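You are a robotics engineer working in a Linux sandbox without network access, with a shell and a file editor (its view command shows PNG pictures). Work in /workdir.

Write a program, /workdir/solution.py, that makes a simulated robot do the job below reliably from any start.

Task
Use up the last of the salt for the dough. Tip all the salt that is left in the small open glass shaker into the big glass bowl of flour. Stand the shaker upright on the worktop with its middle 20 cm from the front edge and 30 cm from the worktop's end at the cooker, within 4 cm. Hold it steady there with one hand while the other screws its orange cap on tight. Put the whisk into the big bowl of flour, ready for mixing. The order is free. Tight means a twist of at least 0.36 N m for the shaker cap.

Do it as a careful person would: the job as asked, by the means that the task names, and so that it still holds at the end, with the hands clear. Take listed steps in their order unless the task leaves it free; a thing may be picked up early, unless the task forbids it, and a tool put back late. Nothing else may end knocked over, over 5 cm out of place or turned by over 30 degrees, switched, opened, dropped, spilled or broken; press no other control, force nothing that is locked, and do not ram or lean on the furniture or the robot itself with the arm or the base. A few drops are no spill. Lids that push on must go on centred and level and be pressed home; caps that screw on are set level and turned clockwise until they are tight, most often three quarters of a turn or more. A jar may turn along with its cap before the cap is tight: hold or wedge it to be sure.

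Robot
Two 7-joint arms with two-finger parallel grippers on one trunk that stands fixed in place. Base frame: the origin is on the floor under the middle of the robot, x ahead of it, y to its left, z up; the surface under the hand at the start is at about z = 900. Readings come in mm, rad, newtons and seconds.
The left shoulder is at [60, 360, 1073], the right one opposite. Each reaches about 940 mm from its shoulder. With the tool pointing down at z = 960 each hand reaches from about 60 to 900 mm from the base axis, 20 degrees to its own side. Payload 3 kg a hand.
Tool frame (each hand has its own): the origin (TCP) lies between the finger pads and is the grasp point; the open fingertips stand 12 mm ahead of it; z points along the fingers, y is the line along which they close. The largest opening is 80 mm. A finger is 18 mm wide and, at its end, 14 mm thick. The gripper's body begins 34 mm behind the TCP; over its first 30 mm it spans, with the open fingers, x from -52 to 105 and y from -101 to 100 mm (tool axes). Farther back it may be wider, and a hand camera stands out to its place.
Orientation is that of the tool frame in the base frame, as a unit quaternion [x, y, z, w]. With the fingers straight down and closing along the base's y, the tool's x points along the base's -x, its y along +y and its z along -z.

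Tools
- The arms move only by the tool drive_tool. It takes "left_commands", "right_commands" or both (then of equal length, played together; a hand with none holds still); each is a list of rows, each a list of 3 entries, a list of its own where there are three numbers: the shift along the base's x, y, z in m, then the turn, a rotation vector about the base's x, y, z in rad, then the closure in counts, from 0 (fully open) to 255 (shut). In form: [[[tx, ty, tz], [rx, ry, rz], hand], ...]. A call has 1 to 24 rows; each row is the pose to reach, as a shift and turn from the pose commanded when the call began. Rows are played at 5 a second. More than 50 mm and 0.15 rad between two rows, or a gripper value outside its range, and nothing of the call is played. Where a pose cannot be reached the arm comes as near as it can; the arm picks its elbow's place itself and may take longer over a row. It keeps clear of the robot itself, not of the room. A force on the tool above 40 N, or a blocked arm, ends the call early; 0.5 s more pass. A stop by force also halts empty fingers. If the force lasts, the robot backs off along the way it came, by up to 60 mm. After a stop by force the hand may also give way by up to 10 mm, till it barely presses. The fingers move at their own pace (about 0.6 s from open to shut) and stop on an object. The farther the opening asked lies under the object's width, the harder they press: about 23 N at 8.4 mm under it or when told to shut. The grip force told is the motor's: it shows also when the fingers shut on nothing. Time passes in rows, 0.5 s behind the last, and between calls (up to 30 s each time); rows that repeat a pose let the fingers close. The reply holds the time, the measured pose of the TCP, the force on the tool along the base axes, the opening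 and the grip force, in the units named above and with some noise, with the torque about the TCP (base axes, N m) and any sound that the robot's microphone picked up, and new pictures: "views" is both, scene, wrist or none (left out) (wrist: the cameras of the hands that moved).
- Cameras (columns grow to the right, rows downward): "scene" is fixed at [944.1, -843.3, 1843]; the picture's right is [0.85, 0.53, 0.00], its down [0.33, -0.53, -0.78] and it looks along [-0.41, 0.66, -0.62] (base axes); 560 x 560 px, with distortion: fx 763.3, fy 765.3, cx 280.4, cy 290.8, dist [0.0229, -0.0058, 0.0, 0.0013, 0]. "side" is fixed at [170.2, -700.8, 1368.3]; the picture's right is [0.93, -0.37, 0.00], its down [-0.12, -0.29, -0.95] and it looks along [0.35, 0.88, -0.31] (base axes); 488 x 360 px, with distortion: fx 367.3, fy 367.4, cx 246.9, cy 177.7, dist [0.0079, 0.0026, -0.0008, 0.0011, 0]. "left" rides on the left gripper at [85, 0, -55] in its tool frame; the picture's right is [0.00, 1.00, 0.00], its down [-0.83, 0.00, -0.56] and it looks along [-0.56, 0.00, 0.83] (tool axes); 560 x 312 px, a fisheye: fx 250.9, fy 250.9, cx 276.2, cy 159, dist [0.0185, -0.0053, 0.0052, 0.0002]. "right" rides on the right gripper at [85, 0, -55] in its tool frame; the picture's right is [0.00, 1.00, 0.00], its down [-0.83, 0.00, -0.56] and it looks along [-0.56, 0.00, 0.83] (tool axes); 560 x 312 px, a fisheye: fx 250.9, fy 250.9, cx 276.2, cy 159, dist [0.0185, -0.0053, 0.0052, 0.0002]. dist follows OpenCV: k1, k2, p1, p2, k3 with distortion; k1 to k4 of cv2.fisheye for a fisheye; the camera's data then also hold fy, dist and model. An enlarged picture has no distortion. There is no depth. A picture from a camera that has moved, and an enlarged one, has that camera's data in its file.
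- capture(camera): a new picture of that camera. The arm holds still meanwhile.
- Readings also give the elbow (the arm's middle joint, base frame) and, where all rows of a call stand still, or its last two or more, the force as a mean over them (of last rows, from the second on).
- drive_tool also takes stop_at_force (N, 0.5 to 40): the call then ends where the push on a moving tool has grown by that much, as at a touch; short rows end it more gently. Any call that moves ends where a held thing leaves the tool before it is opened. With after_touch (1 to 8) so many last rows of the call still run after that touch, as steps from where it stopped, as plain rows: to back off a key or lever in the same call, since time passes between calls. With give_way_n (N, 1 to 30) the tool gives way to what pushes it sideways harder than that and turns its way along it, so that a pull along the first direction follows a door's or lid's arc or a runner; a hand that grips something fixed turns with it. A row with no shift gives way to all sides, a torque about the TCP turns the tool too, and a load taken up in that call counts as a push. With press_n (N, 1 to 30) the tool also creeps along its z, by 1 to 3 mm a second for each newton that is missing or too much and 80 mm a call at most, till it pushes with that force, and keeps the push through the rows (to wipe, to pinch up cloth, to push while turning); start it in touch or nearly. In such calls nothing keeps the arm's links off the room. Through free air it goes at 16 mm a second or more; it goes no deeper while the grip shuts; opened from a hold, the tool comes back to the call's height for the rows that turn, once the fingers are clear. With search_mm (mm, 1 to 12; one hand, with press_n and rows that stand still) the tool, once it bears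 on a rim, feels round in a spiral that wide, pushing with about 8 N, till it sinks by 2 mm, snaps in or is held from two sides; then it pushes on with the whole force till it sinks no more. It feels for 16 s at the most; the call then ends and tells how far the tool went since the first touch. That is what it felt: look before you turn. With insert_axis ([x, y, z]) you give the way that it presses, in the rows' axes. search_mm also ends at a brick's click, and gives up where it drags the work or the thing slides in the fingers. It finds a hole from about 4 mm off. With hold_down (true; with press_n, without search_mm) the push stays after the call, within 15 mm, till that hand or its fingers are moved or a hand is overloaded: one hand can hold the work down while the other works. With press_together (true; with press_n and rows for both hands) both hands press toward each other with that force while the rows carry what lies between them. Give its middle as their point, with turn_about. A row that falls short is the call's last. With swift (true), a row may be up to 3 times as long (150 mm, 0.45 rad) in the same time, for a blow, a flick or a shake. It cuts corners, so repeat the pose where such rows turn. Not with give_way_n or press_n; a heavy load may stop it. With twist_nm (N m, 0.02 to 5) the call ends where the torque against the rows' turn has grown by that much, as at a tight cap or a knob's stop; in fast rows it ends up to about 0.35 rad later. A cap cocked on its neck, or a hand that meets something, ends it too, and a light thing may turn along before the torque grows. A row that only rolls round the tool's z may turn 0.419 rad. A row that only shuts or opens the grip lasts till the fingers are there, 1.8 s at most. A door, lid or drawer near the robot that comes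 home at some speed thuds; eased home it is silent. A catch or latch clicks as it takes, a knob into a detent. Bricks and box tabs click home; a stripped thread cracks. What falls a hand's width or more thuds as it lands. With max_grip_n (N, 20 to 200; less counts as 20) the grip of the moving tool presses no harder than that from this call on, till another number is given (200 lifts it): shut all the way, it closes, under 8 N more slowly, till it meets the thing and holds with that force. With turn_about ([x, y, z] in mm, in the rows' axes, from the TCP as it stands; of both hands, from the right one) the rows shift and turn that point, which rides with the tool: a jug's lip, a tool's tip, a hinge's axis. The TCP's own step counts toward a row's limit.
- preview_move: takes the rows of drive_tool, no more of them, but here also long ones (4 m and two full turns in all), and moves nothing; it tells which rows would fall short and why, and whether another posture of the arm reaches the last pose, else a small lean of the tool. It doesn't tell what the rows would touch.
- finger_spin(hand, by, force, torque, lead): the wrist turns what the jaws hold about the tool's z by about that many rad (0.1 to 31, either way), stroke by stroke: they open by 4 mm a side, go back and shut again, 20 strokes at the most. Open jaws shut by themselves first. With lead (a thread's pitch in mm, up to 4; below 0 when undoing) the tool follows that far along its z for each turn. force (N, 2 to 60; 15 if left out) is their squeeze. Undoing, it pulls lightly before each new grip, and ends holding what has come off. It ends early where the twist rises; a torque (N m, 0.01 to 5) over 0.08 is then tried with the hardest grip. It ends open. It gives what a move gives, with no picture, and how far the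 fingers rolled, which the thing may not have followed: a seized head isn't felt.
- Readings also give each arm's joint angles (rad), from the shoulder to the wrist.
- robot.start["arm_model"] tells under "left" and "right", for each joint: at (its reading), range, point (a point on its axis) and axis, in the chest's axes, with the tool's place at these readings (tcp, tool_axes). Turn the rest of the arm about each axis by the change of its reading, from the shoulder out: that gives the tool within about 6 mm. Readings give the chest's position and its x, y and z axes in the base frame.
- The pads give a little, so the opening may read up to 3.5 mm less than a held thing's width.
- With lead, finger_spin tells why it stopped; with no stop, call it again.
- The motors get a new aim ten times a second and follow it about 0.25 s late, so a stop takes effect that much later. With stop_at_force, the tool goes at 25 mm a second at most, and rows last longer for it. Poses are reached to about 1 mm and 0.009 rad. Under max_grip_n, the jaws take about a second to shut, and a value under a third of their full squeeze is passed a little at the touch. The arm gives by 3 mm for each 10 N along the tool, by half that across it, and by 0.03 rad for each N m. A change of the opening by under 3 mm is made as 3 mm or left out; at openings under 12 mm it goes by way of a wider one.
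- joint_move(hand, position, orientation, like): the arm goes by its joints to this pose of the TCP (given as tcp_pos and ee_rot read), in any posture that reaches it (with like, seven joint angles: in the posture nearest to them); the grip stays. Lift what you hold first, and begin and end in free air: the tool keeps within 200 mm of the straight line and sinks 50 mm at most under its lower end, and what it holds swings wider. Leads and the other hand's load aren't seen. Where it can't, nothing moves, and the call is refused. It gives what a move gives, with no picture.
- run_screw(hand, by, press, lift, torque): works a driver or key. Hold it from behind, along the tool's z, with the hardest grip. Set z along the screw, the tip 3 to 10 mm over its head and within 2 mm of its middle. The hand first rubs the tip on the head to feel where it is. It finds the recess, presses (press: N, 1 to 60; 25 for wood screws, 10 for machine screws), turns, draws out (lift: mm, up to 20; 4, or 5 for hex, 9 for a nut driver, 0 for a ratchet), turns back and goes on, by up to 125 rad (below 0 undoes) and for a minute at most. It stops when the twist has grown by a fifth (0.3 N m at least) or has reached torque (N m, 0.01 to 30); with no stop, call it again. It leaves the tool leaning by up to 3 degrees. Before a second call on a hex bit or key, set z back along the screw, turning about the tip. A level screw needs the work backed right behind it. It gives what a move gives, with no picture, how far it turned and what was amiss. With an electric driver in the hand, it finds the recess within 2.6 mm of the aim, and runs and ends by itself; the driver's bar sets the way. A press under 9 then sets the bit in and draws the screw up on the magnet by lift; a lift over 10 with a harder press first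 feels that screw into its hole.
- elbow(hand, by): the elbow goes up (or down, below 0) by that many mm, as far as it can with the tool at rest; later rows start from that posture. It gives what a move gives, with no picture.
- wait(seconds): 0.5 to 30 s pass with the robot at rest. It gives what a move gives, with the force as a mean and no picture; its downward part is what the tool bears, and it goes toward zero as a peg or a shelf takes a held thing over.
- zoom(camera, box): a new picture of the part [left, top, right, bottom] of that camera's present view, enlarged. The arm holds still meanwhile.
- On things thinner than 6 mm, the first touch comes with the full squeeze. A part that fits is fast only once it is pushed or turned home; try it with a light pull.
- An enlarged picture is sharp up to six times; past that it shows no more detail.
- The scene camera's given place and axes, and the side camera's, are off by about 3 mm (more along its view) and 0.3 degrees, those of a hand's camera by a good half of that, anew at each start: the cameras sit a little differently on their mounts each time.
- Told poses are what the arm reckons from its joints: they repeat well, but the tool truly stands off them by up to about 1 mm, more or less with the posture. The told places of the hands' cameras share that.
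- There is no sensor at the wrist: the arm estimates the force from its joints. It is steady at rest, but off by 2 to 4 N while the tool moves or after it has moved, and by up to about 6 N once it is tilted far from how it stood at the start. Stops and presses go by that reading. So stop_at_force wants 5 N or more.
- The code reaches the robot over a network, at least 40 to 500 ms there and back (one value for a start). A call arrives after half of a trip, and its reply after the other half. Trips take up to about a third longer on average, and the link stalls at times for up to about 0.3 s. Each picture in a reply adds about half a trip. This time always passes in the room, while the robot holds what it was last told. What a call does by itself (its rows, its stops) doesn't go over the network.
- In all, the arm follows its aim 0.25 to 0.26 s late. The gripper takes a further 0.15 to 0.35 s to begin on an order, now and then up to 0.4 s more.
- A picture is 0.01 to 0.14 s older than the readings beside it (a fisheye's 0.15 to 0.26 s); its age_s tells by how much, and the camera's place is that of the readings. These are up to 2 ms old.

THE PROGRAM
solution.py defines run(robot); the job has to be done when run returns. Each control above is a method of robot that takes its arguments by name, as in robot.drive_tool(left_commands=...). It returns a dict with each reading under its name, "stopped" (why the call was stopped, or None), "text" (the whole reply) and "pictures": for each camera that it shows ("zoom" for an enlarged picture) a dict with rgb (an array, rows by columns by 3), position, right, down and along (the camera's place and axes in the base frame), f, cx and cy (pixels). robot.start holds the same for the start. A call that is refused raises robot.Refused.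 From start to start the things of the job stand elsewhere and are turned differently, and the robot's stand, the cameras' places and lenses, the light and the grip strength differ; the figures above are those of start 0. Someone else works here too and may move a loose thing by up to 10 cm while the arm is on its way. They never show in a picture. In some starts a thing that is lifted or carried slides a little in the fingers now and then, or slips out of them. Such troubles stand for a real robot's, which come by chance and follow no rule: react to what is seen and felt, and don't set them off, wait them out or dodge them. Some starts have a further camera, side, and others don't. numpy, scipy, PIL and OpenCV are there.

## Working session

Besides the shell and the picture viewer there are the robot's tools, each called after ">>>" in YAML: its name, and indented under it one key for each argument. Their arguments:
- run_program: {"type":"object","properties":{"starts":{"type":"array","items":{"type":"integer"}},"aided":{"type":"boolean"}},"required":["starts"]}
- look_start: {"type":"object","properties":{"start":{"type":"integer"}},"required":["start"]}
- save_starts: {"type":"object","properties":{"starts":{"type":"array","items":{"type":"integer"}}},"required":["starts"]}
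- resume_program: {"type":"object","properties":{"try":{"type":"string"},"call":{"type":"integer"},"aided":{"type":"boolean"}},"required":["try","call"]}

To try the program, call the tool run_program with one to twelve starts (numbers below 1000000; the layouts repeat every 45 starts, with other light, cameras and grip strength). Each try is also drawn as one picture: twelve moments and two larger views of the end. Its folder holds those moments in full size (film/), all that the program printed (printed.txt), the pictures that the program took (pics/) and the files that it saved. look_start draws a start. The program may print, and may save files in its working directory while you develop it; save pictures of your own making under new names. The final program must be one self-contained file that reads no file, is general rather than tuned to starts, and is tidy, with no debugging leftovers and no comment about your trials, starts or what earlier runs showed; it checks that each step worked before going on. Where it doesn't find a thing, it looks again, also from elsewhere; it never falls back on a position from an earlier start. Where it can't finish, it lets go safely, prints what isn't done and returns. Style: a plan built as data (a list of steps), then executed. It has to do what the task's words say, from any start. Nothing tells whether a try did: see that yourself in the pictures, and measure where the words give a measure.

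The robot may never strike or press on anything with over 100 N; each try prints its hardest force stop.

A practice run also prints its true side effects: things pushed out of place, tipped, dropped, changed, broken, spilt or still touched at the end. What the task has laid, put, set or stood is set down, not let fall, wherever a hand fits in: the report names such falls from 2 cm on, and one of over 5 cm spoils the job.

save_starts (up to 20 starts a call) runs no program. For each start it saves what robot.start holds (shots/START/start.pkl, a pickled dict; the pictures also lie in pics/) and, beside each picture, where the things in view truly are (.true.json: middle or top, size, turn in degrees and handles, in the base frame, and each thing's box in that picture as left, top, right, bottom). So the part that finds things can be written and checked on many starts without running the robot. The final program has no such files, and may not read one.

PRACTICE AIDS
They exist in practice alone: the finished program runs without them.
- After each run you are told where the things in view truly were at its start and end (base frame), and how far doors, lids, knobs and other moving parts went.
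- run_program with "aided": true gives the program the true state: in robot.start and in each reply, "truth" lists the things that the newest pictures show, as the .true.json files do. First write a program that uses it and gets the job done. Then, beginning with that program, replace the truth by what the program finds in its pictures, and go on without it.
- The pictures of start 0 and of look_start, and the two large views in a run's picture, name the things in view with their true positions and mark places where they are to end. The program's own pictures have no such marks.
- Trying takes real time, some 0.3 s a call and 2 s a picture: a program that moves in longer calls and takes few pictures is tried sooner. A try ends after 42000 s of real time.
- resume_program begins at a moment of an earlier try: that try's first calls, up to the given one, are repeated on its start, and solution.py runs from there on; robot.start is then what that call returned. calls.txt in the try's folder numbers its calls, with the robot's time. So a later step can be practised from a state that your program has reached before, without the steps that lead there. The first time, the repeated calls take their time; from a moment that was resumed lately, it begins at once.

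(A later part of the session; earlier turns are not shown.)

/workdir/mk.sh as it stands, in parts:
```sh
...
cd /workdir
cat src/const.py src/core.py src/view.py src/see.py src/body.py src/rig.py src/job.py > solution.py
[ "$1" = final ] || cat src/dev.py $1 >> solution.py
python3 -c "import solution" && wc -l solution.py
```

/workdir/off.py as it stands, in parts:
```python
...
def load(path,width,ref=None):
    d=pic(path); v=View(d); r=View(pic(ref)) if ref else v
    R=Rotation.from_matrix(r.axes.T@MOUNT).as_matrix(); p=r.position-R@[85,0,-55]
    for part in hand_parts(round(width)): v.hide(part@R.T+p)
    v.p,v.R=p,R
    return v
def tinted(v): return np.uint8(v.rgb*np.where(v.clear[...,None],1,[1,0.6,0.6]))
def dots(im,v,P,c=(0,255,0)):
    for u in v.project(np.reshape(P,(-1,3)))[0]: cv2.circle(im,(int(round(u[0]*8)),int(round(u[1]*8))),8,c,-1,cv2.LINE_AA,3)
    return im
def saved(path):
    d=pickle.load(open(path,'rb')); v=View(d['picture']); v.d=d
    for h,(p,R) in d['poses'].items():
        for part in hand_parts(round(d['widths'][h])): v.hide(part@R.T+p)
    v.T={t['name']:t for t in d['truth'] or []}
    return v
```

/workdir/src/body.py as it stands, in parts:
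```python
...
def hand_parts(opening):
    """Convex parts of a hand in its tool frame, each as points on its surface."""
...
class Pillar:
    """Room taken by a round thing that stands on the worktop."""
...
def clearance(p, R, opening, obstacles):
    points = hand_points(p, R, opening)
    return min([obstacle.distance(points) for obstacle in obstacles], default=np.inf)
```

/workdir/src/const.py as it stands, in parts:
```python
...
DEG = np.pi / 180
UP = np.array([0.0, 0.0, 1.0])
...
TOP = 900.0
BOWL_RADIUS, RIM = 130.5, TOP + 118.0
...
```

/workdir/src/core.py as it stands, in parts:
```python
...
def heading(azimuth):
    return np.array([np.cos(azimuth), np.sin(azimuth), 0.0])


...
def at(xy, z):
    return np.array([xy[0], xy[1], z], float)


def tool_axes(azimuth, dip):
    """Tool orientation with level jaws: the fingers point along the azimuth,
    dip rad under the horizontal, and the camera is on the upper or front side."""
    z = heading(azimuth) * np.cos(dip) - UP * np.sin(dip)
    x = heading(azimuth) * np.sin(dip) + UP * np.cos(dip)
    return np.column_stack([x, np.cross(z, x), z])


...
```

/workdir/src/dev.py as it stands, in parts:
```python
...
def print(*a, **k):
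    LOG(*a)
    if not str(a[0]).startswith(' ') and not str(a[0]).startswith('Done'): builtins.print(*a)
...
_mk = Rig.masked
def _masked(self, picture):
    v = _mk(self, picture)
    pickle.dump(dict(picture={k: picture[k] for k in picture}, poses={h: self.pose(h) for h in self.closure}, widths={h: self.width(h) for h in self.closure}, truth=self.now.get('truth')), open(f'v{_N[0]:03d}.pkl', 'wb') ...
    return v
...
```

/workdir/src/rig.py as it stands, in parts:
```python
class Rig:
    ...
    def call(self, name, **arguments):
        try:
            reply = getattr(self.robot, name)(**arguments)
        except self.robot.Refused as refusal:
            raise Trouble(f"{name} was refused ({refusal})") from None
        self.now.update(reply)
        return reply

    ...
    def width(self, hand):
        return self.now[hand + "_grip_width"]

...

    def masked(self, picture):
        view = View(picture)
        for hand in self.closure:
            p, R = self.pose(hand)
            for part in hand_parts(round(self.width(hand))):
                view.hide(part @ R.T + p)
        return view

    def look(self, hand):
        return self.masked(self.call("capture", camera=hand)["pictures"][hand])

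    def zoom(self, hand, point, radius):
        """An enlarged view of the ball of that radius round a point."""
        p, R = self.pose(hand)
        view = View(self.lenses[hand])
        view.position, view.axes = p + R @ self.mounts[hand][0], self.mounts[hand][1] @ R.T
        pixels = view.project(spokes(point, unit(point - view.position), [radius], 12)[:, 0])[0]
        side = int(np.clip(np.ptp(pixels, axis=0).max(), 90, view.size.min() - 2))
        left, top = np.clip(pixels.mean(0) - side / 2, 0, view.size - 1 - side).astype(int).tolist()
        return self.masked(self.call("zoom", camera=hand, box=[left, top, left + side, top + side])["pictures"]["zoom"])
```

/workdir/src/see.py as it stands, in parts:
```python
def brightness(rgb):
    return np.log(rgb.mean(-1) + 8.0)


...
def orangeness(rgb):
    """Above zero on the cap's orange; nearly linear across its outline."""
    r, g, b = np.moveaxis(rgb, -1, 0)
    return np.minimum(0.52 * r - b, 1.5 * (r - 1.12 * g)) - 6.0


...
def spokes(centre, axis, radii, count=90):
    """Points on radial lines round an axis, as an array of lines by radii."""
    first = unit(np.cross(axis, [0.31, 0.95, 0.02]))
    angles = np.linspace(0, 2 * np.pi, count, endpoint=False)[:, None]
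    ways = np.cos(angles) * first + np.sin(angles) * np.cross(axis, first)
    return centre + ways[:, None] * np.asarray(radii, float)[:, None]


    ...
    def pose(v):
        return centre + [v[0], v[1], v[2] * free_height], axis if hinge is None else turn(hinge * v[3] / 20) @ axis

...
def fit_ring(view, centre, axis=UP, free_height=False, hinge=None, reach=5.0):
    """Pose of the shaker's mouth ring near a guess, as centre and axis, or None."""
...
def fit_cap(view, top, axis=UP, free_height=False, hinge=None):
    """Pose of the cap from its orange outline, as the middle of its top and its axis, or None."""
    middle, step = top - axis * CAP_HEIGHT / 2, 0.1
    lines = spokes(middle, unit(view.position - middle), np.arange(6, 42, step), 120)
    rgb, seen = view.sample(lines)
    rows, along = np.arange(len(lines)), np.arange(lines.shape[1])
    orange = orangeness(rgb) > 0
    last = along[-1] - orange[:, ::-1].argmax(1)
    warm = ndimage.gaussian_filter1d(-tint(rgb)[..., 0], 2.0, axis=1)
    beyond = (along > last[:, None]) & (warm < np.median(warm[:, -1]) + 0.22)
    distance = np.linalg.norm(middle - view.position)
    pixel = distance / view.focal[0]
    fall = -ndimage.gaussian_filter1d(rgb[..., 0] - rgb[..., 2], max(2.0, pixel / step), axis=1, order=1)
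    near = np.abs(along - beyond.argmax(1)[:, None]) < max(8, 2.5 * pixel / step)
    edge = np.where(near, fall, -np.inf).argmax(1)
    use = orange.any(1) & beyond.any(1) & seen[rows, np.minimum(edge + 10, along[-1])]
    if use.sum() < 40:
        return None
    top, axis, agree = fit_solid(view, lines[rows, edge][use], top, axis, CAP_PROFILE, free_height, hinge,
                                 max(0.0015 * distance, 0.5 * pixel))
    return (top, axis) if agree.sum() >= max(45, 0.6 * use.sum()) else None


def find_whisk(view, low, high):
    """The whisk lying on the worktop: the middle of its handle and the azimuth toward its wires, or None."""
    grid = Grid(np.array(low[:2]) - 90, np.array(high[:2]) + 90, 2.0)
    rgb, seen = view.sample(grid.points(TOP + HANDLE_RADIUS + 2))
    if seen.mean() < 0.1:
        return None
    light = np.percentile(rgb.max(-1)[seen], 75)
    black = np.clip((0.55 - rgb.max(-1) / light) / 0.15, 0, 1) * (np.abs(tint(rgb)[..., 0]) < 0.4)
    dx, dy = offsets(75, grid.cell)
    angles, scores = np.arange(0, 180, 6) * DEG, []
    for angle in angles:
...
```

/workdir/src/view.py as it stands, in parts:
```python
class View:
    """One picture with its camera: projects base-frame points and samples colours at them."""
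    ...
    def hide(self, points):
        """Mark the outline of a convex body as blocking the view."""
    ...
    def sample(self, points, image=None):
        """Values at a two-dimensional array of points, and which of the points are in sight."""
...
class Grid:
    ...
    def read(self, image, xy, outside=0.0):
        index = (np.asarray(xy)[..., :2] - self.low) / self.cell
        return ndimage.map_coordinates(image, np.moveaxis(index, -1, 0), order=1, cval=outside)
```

```bash
cd /workdir && cat off.py mont.py sm.sh; ls runs/016_start0 runs/016_start0/pics | head -80; ./sm.sh 016 'choose|carry|STOP|While|==' 170 | head -90
```

```text
import pickle,glob,json,time,re,sys,os
from PIL import Image
for f in ['const','core','view','see','body','rig']: exec(open(f'/workdir/src/{f}.py').read())
np.set_printoptions(precision=2,suppress=True,linewidth=220)
def pic(path):
    d=json.load(open(path[:-4]+'.json')); d['rgb']=np.array(Image.open(path).convert('RGB')); return d
MOUNT=np.array([[0,1,0],[-.829,0,-.559],[-.559,0,.829]])
def load(path,width,ref=None):
    d=pic(path); v=View(d); r=View(pic(ref)) if ref else v
    R=Rotation.from_matrix(r.axes.T@MOUNT).as_matrix(); p=r.position-R@[85,0,-55]
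    for part in hand_parts(round(width)): v.hide(part@R.T+p)
    v.p,v.R=p,R
    return v
def tinted(v): return np.uint8(v.rgb*np.where(v.clear[...,None],1,[1,0.6,0.6]))
def dots(im,v,P,c=(0,255,0)):
    for u in v.project(np.reshape(P,(-1,3)))[0]: cv2.circle(im,(int(round(u[0]*8)),int(round(u[1]*8))),8,c,-1,cv2.LINE_AA,3)
    return im
def saved(path):
    d=pickle.load(open(path,'rb')); v=View(d['picture']); v.d=d
    for h,(p,R) in d['poses'].items():
        for part in hand_parts(round(d['widths'][h])): v.hide(part@R.T+p)
    v.T={t['name']:t for t in d['truth'] or []}
    return v
import sys
from PIL import Image, ImageDraw
def mont(files,out,cols=3,w=None):
    ims=[Image.open(f).convert('RGB') for f in files]
    if w: ims=[i.resize((w,int(i.height*w/i.width)),Image.LANCZOS) for i in ims]
    W=max(i.width for i in ims); H=max(i.height for i in ims)
    rows=(len(ims)+cols-1)//cols
    m=Image.new('RGB',(W*cols,H*rows))
    for k,i in enumerate(ims):
        m.paste(i,((k%cols)*W,(k//cols)*H))
        ImageDraw.Draw(m).text(((k%cols)*W+3,(k//cols)*H+3),'/'.join(files[k].split('/')[-3:]).replace('pics/',''),fill=(255,0,0))
    m.save(out)
if __name__=='__main__':
    cols=int(sys.argv[1]); w=int(sys.argv[2]) or None
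    mont(sys.argv[3:],'/tmp/m.png',cols,w)
#!/bin/bash
# short summary of runs: ./sm.sh 014
for d in /workdir/runs/$1_start*; do echo "#### $d"; grep -E "${2:-While|STOP|SOUND|NOT|GRAIN|stroke |Error|Trace}" $d/log.txt | cut -c1-${3:-220}; done
runs/016_start0:
calls.txt
film
film.png
log.txt
pics
printed.txt
solution.py
v005.pkl
v007.pkl
v009.pkl
v010.pkl
v014.pkl
v016.pkl
v030.pkl
v031.pkl
v035.pkl
v038.pkl
v043.pkl
v049.pkl
v050.pkl
v053.pkl
v054.pkl
v059.pkl
v061.pkl
v065.pkl
v070.pkl
v075.pkl
v077.pkl
v078.pkl
v080.pkl
v081.pkl
v083.pkl
v087.pkl
v088.pkl
v101.pkl
v102.pkl
v107.pkl
v109.pkl
v113.pkl
v118.pkl
v124.pkl
v125.pkl

runs/016_start0/pics:
000_left.json
000_left.png
000_right.json
000_right.png
000_scene.json
000_scene.png
000_side.json
000_side.png
001_left.json
001_left.png
002_right.json
002_right.png
005_right.json
005_right.png
008_left.json
008_left.png
010_right.json
010_right.png
011_zoom.json
011_zoom.png
016_zoom.json
016_zoom.png
018_zoom.json
018_zoom.png
037_zoom.json
037_zoom.png
038_zoom.json
038_zoom.png
043_zoom.json
043_zoom.png
047_left.json
047_left.png
055_zoom.json
055_zoom.png
063_zoom.json
#### /workdir/runs/016_start0
== survey
== bring_shaker
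    -> choose shaker right [734.4 -43.4 974.8] [-30.  70.] [ 0.6  0.4  0.   1.2 -0.3  1.4 -2. ] room 83
    -> carry [ 553.6 -164.5  974.9] [-45.5  69.7] room 19
  [23] t32.9 drive_tool right n7 [553.6, -164.1, 974.8] F[-0.8, 0.3, 2.2] w43.4 stop_at_force=5 STOP stopped in row 6 (right hand): the force on the tool changed by as mu
== take_shaker
    -> choose shaker right [ 553.6 -164.5  963. ] [100.   8.] [-0.2  0.2 -0.2  1.8  1.2  2.1  1. ] room 71
== pour
== stand_shaker
  [46] t85.5 drive_tool right n7 [554.3, -164.5, 963.7] F[-3.8, 3.7, -0.5] w42.1 stop_at_force=5 STOP stopped in row 7 (right hand): the force on the tool changed by as m
== check_empty
== bring_shaker
== take_cap
    -> choose cap left [ 427.2 -149.3  917.3] [40. 55.] [ 1.3  0.5 -0.   1.1 -0.6  1.8 -1.2] room 13
== hold_shaker
    -> choose shaker right [ 555.  -162.6  957. ] [100.   4.] [-0.2  0.2 -0.2  1.8  1.3  2.1  1. ] room 69
  [71] t122.4 drive_tool right n4 [569.0, -237.4, 1001.0] F[-5.3, 3.8, -2.9] w80.0  STOP stopped in row 4 (left hand): the arm was blocked (arm near the other arm); the c
While trying to stand the shaker in its place and screw its cap on: the right hand was stopped: stopped in row 4 (left hand): the arm was blocked (arm near the other arm)
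While letting go: the left hand did not reach its pose.
== bring_shaker
== take_cap
While trying to stand the shaker in its place and screw its cap on: no hand can get at the cap.
  [93] t165.7 drive_tool left n7 [430.6, -151.6, 921.1] F[-1.1, 2.1, 1.3] w41.4 stop_at_force=5 STOP stopped in row 6 (left hand): the force on the tool changed by as muc
== bring_shaker
== take_cap
    -> choose cap left [ 428.8 -151.1  917.3] [40. 55.] [ 1.3  0.5 -0.   1.1 -0.6  1.8 -1.2] room 14
== hold_shaker
    -> choose shaker right [ 555.7 -162.9  957. ] [100.   4.] [-0.2  0.2 -0.2  1.8  1.3  2.1  1. ] room 70
== set_cap
    -> carry [ 554.8 -163.  1000. ] [-89.9  55.2] room 16
While trying to stand the shaker in its place and screw its cap on: the shaker's mouth is not seen from the capping hand.
While letting go: the left hand did not reach its pose.
== take_whisk
While trying to put the whisk into the bowl: the left hand did not reach its pose.
While letting go: the left hand did not reach its pose.
== take_whisk
While trying to put the whisk into the bowl: the left hand did not reach its pose.
While letting go: the left hand did not reach its pose.
== take_whisk
While trying to put the whisk into the bowl: the left hand did not reach its pose.
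While letting go: the left hand did not reach its pose.
#### /workdir/runs/016_start1
== survey
== bring_shaker
    -> choose shaker right [ 726.9 -162.   970. ] [-45.  90.] [ 0.3  0.5  0.   1.  -0.   1.7 -2.1] room 85
    -> carry [ 602.6 -168.2  970.3] [-45.   89.9] room 35
  [23] t34.8 drive_tool right n7 [602.6, -168.1, 970.4] F[1.3, 0.9, 2.3] w43.2 stop_at_force=5 STOP stopped in row 6 (right hand): the force on the tool changed by as muc
== take_shaker
    -> choose shaker right [ 602.6 -168.2  963. ] [100.   8.] [-0.2  0.4 -0.2  1.6  1.3  2.1  1.1] room 93
== pour
== stand_shaker
While trying to tip the salt into the bowl: the shaker is not seen in the hand.
While letting go: the right hand did not reach its pose.
== bring_shaker
== take_shaker
    -> choose shaker right [ 601.7 -170.1  963. ] [100.   8.] [-0.2  0.4 -0.2  1.6  1.3  2.1  1.1] room 95
While trying to tip the salt into the bowl: the right hand did not reach its pose.
  [52] t106.4 drive_tool right n16 [602.7, -170.3, 990.3] F[0.5, 0.6, 3.3] w34.2  STOP stopped in row 16 (right hand): the force on the tool passed its limit at 42 N (the
While letting go: the right hand was stopped: stopped in row 16 (right hand): the force on the tool passed its limit at 42 N (the readings are from after the stop); the c
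== bring_shaker
== take_shaker
    -> choose shaker right [ 601.7 -170.1  963. ] [100.   8.] [-0.2  0.4 -0.2  1.6  1.3  2.1  1.1] room 95
While trying to tip the salt into the bowl: the shaker is no longer in its place.
== take_whisk
    -> choose whisk left [508.3 491.3 915. ] [139.5  90. ] [-0.3 -0.3 -0.   2.  -0.   1.4 -1. ] room 216
== lay_whisk
    -> carry [ 621.8  163.3 1024. ] [69.4 61.8] room 999
== check_whisk
#### /workdir/runs/016_start2
== survey
== bring_shaker
    -> choose shaker left [698.2  34.3 970. ] [-30.  90.] [ 0.5  0.7  0.   0.7 -0.   1.8 -3.2] room 57
    -> carry [ 595.  -101.   970.2] [-30.1  89.9] room 77
  [24] t35.6 drive_tool left n7 [594.8, -101.0, 975.4] F[0.0, -1.3, 0.3] w41.9 stop_at_force=5 STOP stopped in row 5 (left hand): the force on the tool changed by as much
== take_shaker
    -> choose shaker right [ 595. -101.  963.] [100.   8.] [-0.1  0.3 -0.2  1.7  1.3  1.9  1.1] room 130
== pour
== stand_shaker
  [48] t90.7 drive_tool right n7 [595.3, -100.3, 963.3] F[3.9, -1.4, 1.0] w42.6 stop_at_force=5 STOP stopped in row 7 (right hand): the force on the tool changed by as mu
== check_empty
== bring_shaker
== take_cap
    -> choose cap left [ 475.9 -100.2  916.7] [35. 65.] [ 1.1  0.2  0.   1.5 -0.4  1.5 -1.4] room 41
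== hold_shaker
    -> choose shaker right [593.9 -99.  957. ] [100.   4.] [-0.1  0.3 -0.2  1.7  1.3  2.   1.1] room 129
== set_cap
    -> carry [ 593.6  -98.7 1000.3] [-59.3  64.8] room 13
== screw_cap
  [113] t215.7 drive_tool left n12 [595.5, -100.1, 999.8] F[0.6, -1.7, 0.8] w41.9 twist_nm=0.55 STOP stopped in row 5 (left hand): the torque grew by the amount asked; th
```

```bash
cd /workdir && sed -n '/== set_cap/,/== take_whisk/p' runs/016_start0/log.txt | cut -c1-230 | head -30; ls runs/016_start0/pics | tail -22
```

```text
== set_cap
    -> carry [ 554.8 -163.  1000. ] [-89.9  55.2] room 16
  [122] t219.1 drive_tool left n24 [555.0, -114.8, 1073.1] F[0.1, -0.3, 1.3] w41.5 
  [123] t220.5 drive_tool left n4 [555.0, -115.0, 1042.7] F[0.2, -1.2, 1.8] w41.5 
  [124] tNone zoom left
        TRUE salt shaker ([555.0, -163.0, 949.0], 0, 174.0)
        TRUE shaker cap ([555.0, -116.0, 1036.0], 0, 138.0)
    -> cap_in_hand (array([ 2. ,  0. , -3.4]), array([ 0.6, -0. , -0.8]))
  [125] tNone zoom left
While trying to stand the shaker in its place and screw its cap on: the shaker's mouth is not seen from the capping hand.
  [126] t226.4 drive_tool left n24 [554.2, -115.5, 1140.0] F[-1.2, 1.5, 1.7] w41.5 
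  [127] t228.4 drive_tool left n7 [434.7, -151.6, 1140.1] F[-0.7, 1.4, 1.3] w41.5 
  [128] t229.3 drive_tool left n16 [434.8, -151.6, 1140.0] F[-0.6, 1.3, 1.2] w41.5 
While letting go: the left hand did not reach its pose.
== take_whisk
103_right.json
103_right.png
108_left.json
108_left.png
109_zoom.json
109_zoom.png
125_right.json
125_right.png
126_zoom.json
126_zoom.png
132_zoom.json
132_zoom.png
134_zoom.json
134_zoom.png
139_zoom.json
139_zoom.png
144_zoom.json
144_zoom.png
152_zoom.json
152_zoom.png
153_zoom.json
153_zoom.png
```

```bash
cd /workdir && cat > t8.py <<'E'
exec(open('off.py').read())
a=saved('runs/016_start0/v124.pkl'); b=saved('runs/016_start0/v125.pkl')
ia=tinted(a); ib=tinted(b)
dots(ib,b,spokes(np.array([555,-163,998.]),UP,[16.5],40))
Image.fromarray(np.hstack([ia,ib])).save('/tmp/m.png')
print(b.position, ia.shape)
E
python3 t8.py
```

```text
[ 555.3 -153.4 1136.9] (560, 560, 3)
```

View /tmp/m.png

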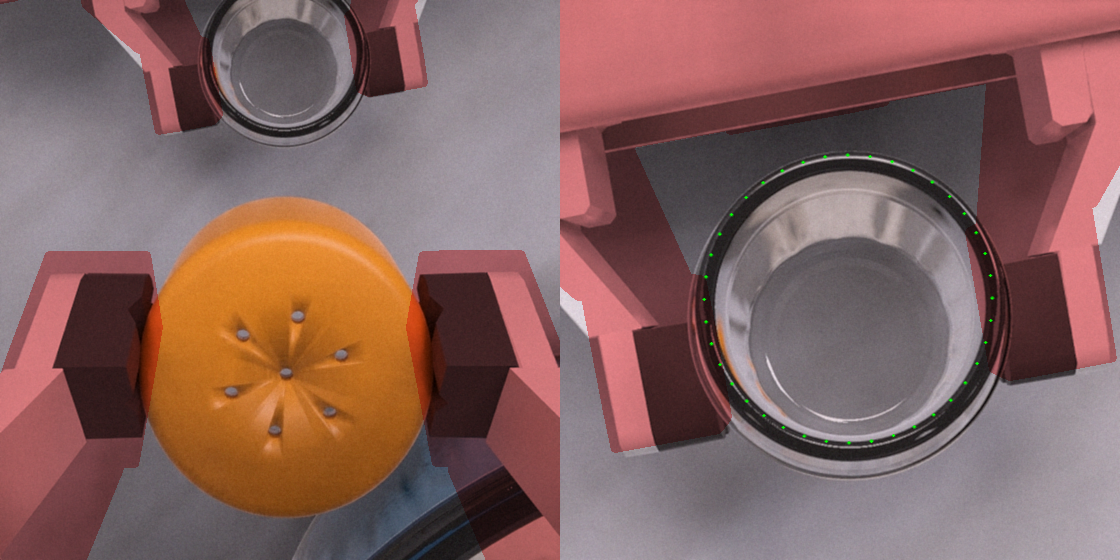

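```bash
cd /workdir && cat > t8.py <<'E'
exec(open('off.py').read())
for f,c in (('runs/016_start0/v125.pkl',[555.7,-162.9,998.]),):
    b=saved(f); b.clear[:]=1
    print(fit_ring(b,np.array(c)))
    print(fit_ring(b,np.array(c)+[2,-2,0]))
import glob
for s in range(30):
    fs=glob.glob(f'shots/{s}/pics/*scene*.true.json')+glob.glob(f'shots/{s}/*scene*.true.json')
    T=json.load(open(fs[0]))
    T={t['name']:t for t in (T if isinstance(T,list) else T['things'])}
    if s==0: print({k:(v.get('centre'),v.get('size')) for k,v in T.items()})
    if 'whisk' not in T: print(s,'no whisk'); continue
    w=T['whisk']; c=np.array(w['centre']); az=w['yaw']*DEG; bowl=np.array(T['glass mixing bowl']['centre'])
    g=at(c-heading(az)*(205-136.5),915)
    r=[clearance(g,tool_axes(az+f,90*DEG),55,[Pillar(bowl,BOWL_RADIUS,RIM)]) for f in (np.pi,0)]
    sc=[v for k,v in T.items() if 'scale' in k]
    print(s,g,w['yaw'],np.round(r), 'scale',(np.array(sc[0]['centre'])-g).round() if sc else None)
E
python3 t8.py
```

```text
(array([ 554.81, -161.92,  998.  ]), array([0., 0., 1.]))
(array([ 554.82, -161.92,  998.  ]), array([0., 0., 1.]))
{'salt shaker': ([738.0, -44.0, 949.0], [44.0, 44.0, 98.0]), 'glass mixing bowl': ([454.0, 34.0, 959.0], [261.0, 261.0, 118.0]), 'worktop front': (None, [1100.0, 230.0]), 'whisk': ([445.0, 413.0, 922.0], [273.0, 65.0, 61.0]), 'kitchen scale tare button': ([652.0, 146.0, 919.0], None)}
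0 [506.57 382.97 915.  ] 154.0 [116. 116.] scale [ 145. -237.    4.]
1 [506.53 495.03 915.  ] -40.0 [220. 215.] scale None
2 [434.89 395.71 915.  ] 35.0 [6. 6.] scale None
3 [415.41 486.74 915.  ] -103.0 [233. 181.] scale [ 237. -342.    4.]
4 [438.76 308.03 915.  ] 5.0 [32. 32.] scale None
5 [564.37 419.43 915.  ] -160.0 [163. 163.] scale None
6 [612.43 490.37 915.  ] -110.0 [228. 174.] scale None
7 [395.28 412.9  915.  ] 47.0 [136. 136.] scale [ 257. -267.    4.]
8 [556.11 403.54 915.  ] 80.0 [ 94. 150.] scale None
9 [555.83 325.85 915.  ] 72.0 [ 60. 116.] scale None
10 [566.65 253.01 915.  ] 83.0 [ 0. 50.] scale None
11 [423.26 469.59 915.  ] 13.0 [183. 183.] scale None
12 [451.68 304.75 915.  ] 30.0 [83. 83.] scale None
13 [548.8  577.49 915.  ] -89.0 [353. 298.] scale [ 103. -432.    4.]
14 [627.16 563.48 915.  ] -118.0 [283. 231.] scale None
15 [521.2  292.51 915.  ] 91.0 [ 0. 48.] scale None
16 [482.97 407.9  915.  ] 27.0 [74. 74.] scale None
17 [495.97 472.24 915.  ] -95.0 [171. 116.] scale [ 156. -276.    4.]
18 [458.89 419.71 915.  ] 35.0 [137. 137.] scale None
19 [484.9  483.28 915.  ] 43.0 [159. 159.] scale None
20 [446.29 420.78 915.  ] 37.0 [97. 97.] scale None
21 [505.43 338.63 915.  ] 110.0 [ 56. 107.] scale None
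22 [470.53 441.57 915.  ] -14.0 [113. 113.] scale [ 231. -246.    4.]
23 [510.58 350.73 915.  ] 134.0 [7. 7.] scale None
24 [417.5 290.  915. ] 0.0 [19. 19.] scale [ 234. -145.    4.]
25 [538.72 611.66 915.  ] -99.0 [244. 189.] scale None
26 [501.05 429.92 915.  ] 65.0 [136. 161.] scale [ 151. -285.    4.]
27 [556.84 548.91 915.  ] -132.0 [258. 258.] scale None
28 [576.   505.76 915.  ] 168.0 [176. 176.] scale None
29 [613.8  483.49 915.  ] -89.0 [231. 174.] scale None
```

```bash
cd /workdir && grep -n -B6 'sight_cap Sighting' runs/016_start0/log.txt | cut -c1-150 | grep -E 'zoom|sight_cap' | head -20
```

```text
86-  [54] tNone zoom right
87:    -> sight_cap Sighting(point=array([ 427.2, -149.3,  921.5]), azimuth=0.0)
93-  [59] tNone zoom left
94:    -> sight_cap Sighting(point=array([ 430.4, -151.4,  921.5]), azimuth=0.0)
96-  [61] tNone zoom left
97:    -> sight_cap Sighting(point=array([ 430.2, -151.5,  921.5]), azimuth=0.0)
143-  [88] tNone zoom left
144:    -> sight_cap Sighting(point=array([ 974.2, -178. ,  921.5]), azimuth=0.0)
161-  [102] tNone zoom right
162:    -> sight_cap Sighting(point=array([ 428.8, -151.1,  921.5]), azimuth=0.0)
168-  [107] tNone zoom left
170:    -> sight_cap Sighting(point=array([ 431.1, -153.6,  921.5]), azimuth=0.0)
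172-  [109] tNone zoom left
173:    -> sight_cap Sighting(point=array([ 431.5, -152.9,  921.5]), azimuth=0.0)
```

```bash
cd /workdir && cat > t8.py <<'E'
exec(open('off.py').read())
ims=[]
for n,c in ((54,[427.2,-149.3,921.5]),(88,[974.2,-178,921.5]),(59,[430.4,-151.4,921.5])):
    b=saved(f'runs/016_start0/v{n:03d}.pkl'); c=np.array(c)
    rgb=b.sample(spokes(c,UP,np.arange(1,16.)))[0].reshape(-1,3)
    print(n,np.median(rgb,0),np.median(b.rgb.reshape(-1,3),0))
    ims.append(cv2.resize(tinted(b),(400,400)))
Image.fromarray(np.hstack(ims)).save('/tmp/m.png')
E
python3 t8.py
```

```text
54 [192.65 122.61  43.07] [141. 142. 156.]
88 [223.62 146.17  55.68] [166. 155. 161.]
59 [200.75 117.75  44.59] [156. 141. 149.]
```

View /tmp/m.png

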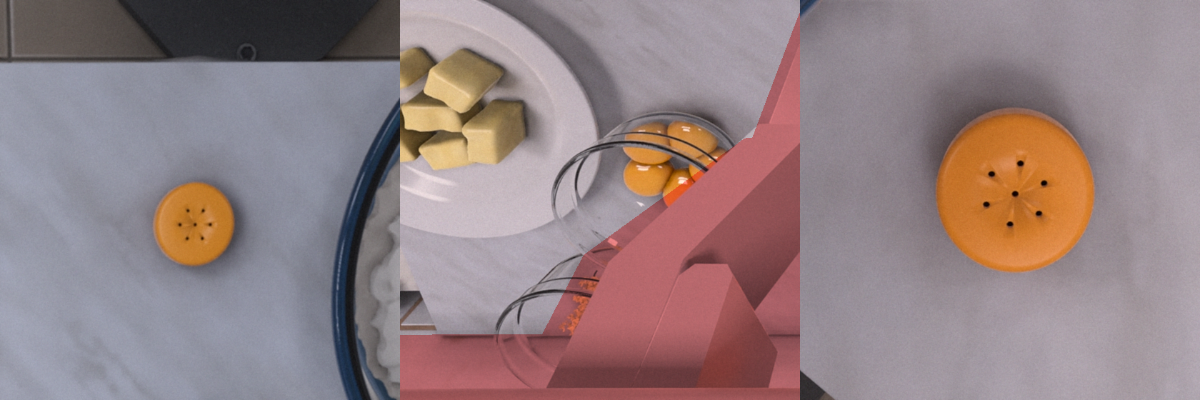

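```bash
cd /workdir && python3 - <<'E'
import re
s=open('src/see.py').read()
s=s.replace('''    return (top, axis) if agree.sum() >= max(45, 0.6 * use.sum()) else None

''','''    return (top, axis) if agree.sum() >= max(45, 0.6 * use.sum()) else None


def fit_lone_cap(view, top):
    """As fit_cap, for a cap whose whole top is in sight: that tells it from a heap of egg yolks."""
    found = fit_cap(view, top)
    if found is None:
        return None
    rgb, seen = view.sample(spokes(found[0], UP, np.arange(12, 18.0)))
    even = np.abs(brightness(rgb) - np.median(brightness(rgb))) < 0.25
    return found if np.mean(seen & even & (orangeness(rgb) > 0)) > 0.9 else None

''')
open('src/see.py','w').write(s)
s=open('src/rig.py').read()
s=s.replace('''    def masked(self, picture):
        view = View(picture)
        for hand in self.closure:
            p, R = self.pose(hand)
            for part in hand_parts(round(self.width(hand))):
                view.hide(part @ R.T + p)
        return view

    def look(self, hand):
        return self.masked(self.call("capture", camera=hand)["pictures"][hand])
''','''    def masked(self, picture, own, level):
        """A view without the parts hidden by the camera's own hand or by the other hand above that level."""
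        view = View(picture)
        for hand in self.closure:
            p, R = self.pose(hand)
            for part in hand_parts(round(self.width(hand))):
                points = part @ R.T + p
                if hand == own or points[:, 2].max() > level:
                    view.hide(points)
        return view

    def look(self, hand):
        return self.masked(self.call("capture", camera=hand)["pictures"][hand], hand, TOP)
''')
s=s.replace('''        return self.masked(self.call("zoom", camera=hand, box=[left, top, left + side, top + side])["pictures"]["zoom"])''',
'''        reply = self.call("zoom", camera=hand, box=[left, top, left + side, top + side])
        return self.masked(reply["pictures"]["zoom"], hand, point[2])''')
open('src/rig.py','w').write(s)
s=open('src/dev.py').read()
s=s.replace("def _masked(self, picture):\n    v = _mk(self, picture)","def _masked(self, picture, own, level):\n    v = _mk(self, picture, own, level)").replace("pickle.dump(dict(picture=","pickle.dump(dict(clear=v.clear.astype(bool), picture=")
open('src/dev.py','w').write(s)
s=open('off.py').read()
s=s.replace("    v.T={t","    if 'clear' in d: v.clear=np.uint8(d['clear'])\n    v.T={t")
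open('off.py','w').write(s)
E
cat > t8.py <<'E'
exec(open('off.py').read())
for n,c in ((54,[427.2,-149.3,921.5]),(88,[974.2,-178,921.5]),(59,[430.4,-151.4,921.5]),(61,[430.4,-151.4,921.5]),(109,[431,-153,921.5])):
    b=saved(f'runs/016_start0/v{n:03d}.pkl'); c=np.array(c)
    f=fit_cap(b,c)
    rgb, seen = b.sample(spokes(f[0], UP, np.arange(12, 18.0)))
    even = np.abs(brightness(rgb) - np.median(brightness(rgb))) < 0.25
    print(n,fit_lone_cap(b,c),seen.mean(),even.mean(),(orangeness(rgb)>0).mean())
E
python3 t8.py; grep -E 'STOP' runs/016_start2/log.txt | cut -c1-420 | head; grep -h 'held thing' runs/015*/log.txt | cut -c1-400
```

```text
54 (array([ 427.21, -149.35,  921.5 ]), array([0., 0., 1.])) 1.0 1.0 1.0
88 None 1.0 0.8666666666666667 0.912962962962963
59 (array([ 430.34, -151.41,  921.5 ]), array([0., 0., 1.])) 1.0 1.0 1.0
61 (array([ 430.24, -151.46,  921.5 ]), array([0., 0., 1.])) 1.0 0.9796296296296296 1.0
109 (array([ 431.54, -152.89,  921.5 ]), array([0., 0., 1.])) 1.0 0.9907407407407407 1.0
  [24] t35.6 drive_tool left n7 [594.8, -101.0, 975.4] F[0.0, -1.3, 0.3] w41.9 stop_at_force=5 STOP stopped in row 5 (left hand): the force on the tool changed by as much as was asked; the commanded pose now lies on the row's line, as far along as the tool got
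  [48] t90.7 drive_tool right n7 [595.3, -100.3, 963.3] F[3.9, -1.4, 1.0] w42.6 stop_at_force=5 STOP stopped in row 7 (right hand): the force on the tool changed by as much as was asked; the commanded pose now lies on the row's line, as far along as the tool got
  [113] t215.7 drive_tool left n12 [595.5, -100.1, 999.8] F[0.6, -1.7, 0.8] w41.9 twist_nm=0.55 STOP stopped in row 5 (left hand): the torque grew by the amount asked; the commanded pose is now the measured one
  [38] t62.3 drive_tool right n10 [595.5, -100.5, 1038.4] F[3.3, -1.5, 0.8] w3.5  STOP stopped in row 4 (right hand): the held thing left the tool; the commanded pose is now the measured one
While trying to tip the salt into the bowl: the right hand was stopped: stopped in row 4 (right hand): the held thing left the tool; the commanded pose is now the measured one.
```

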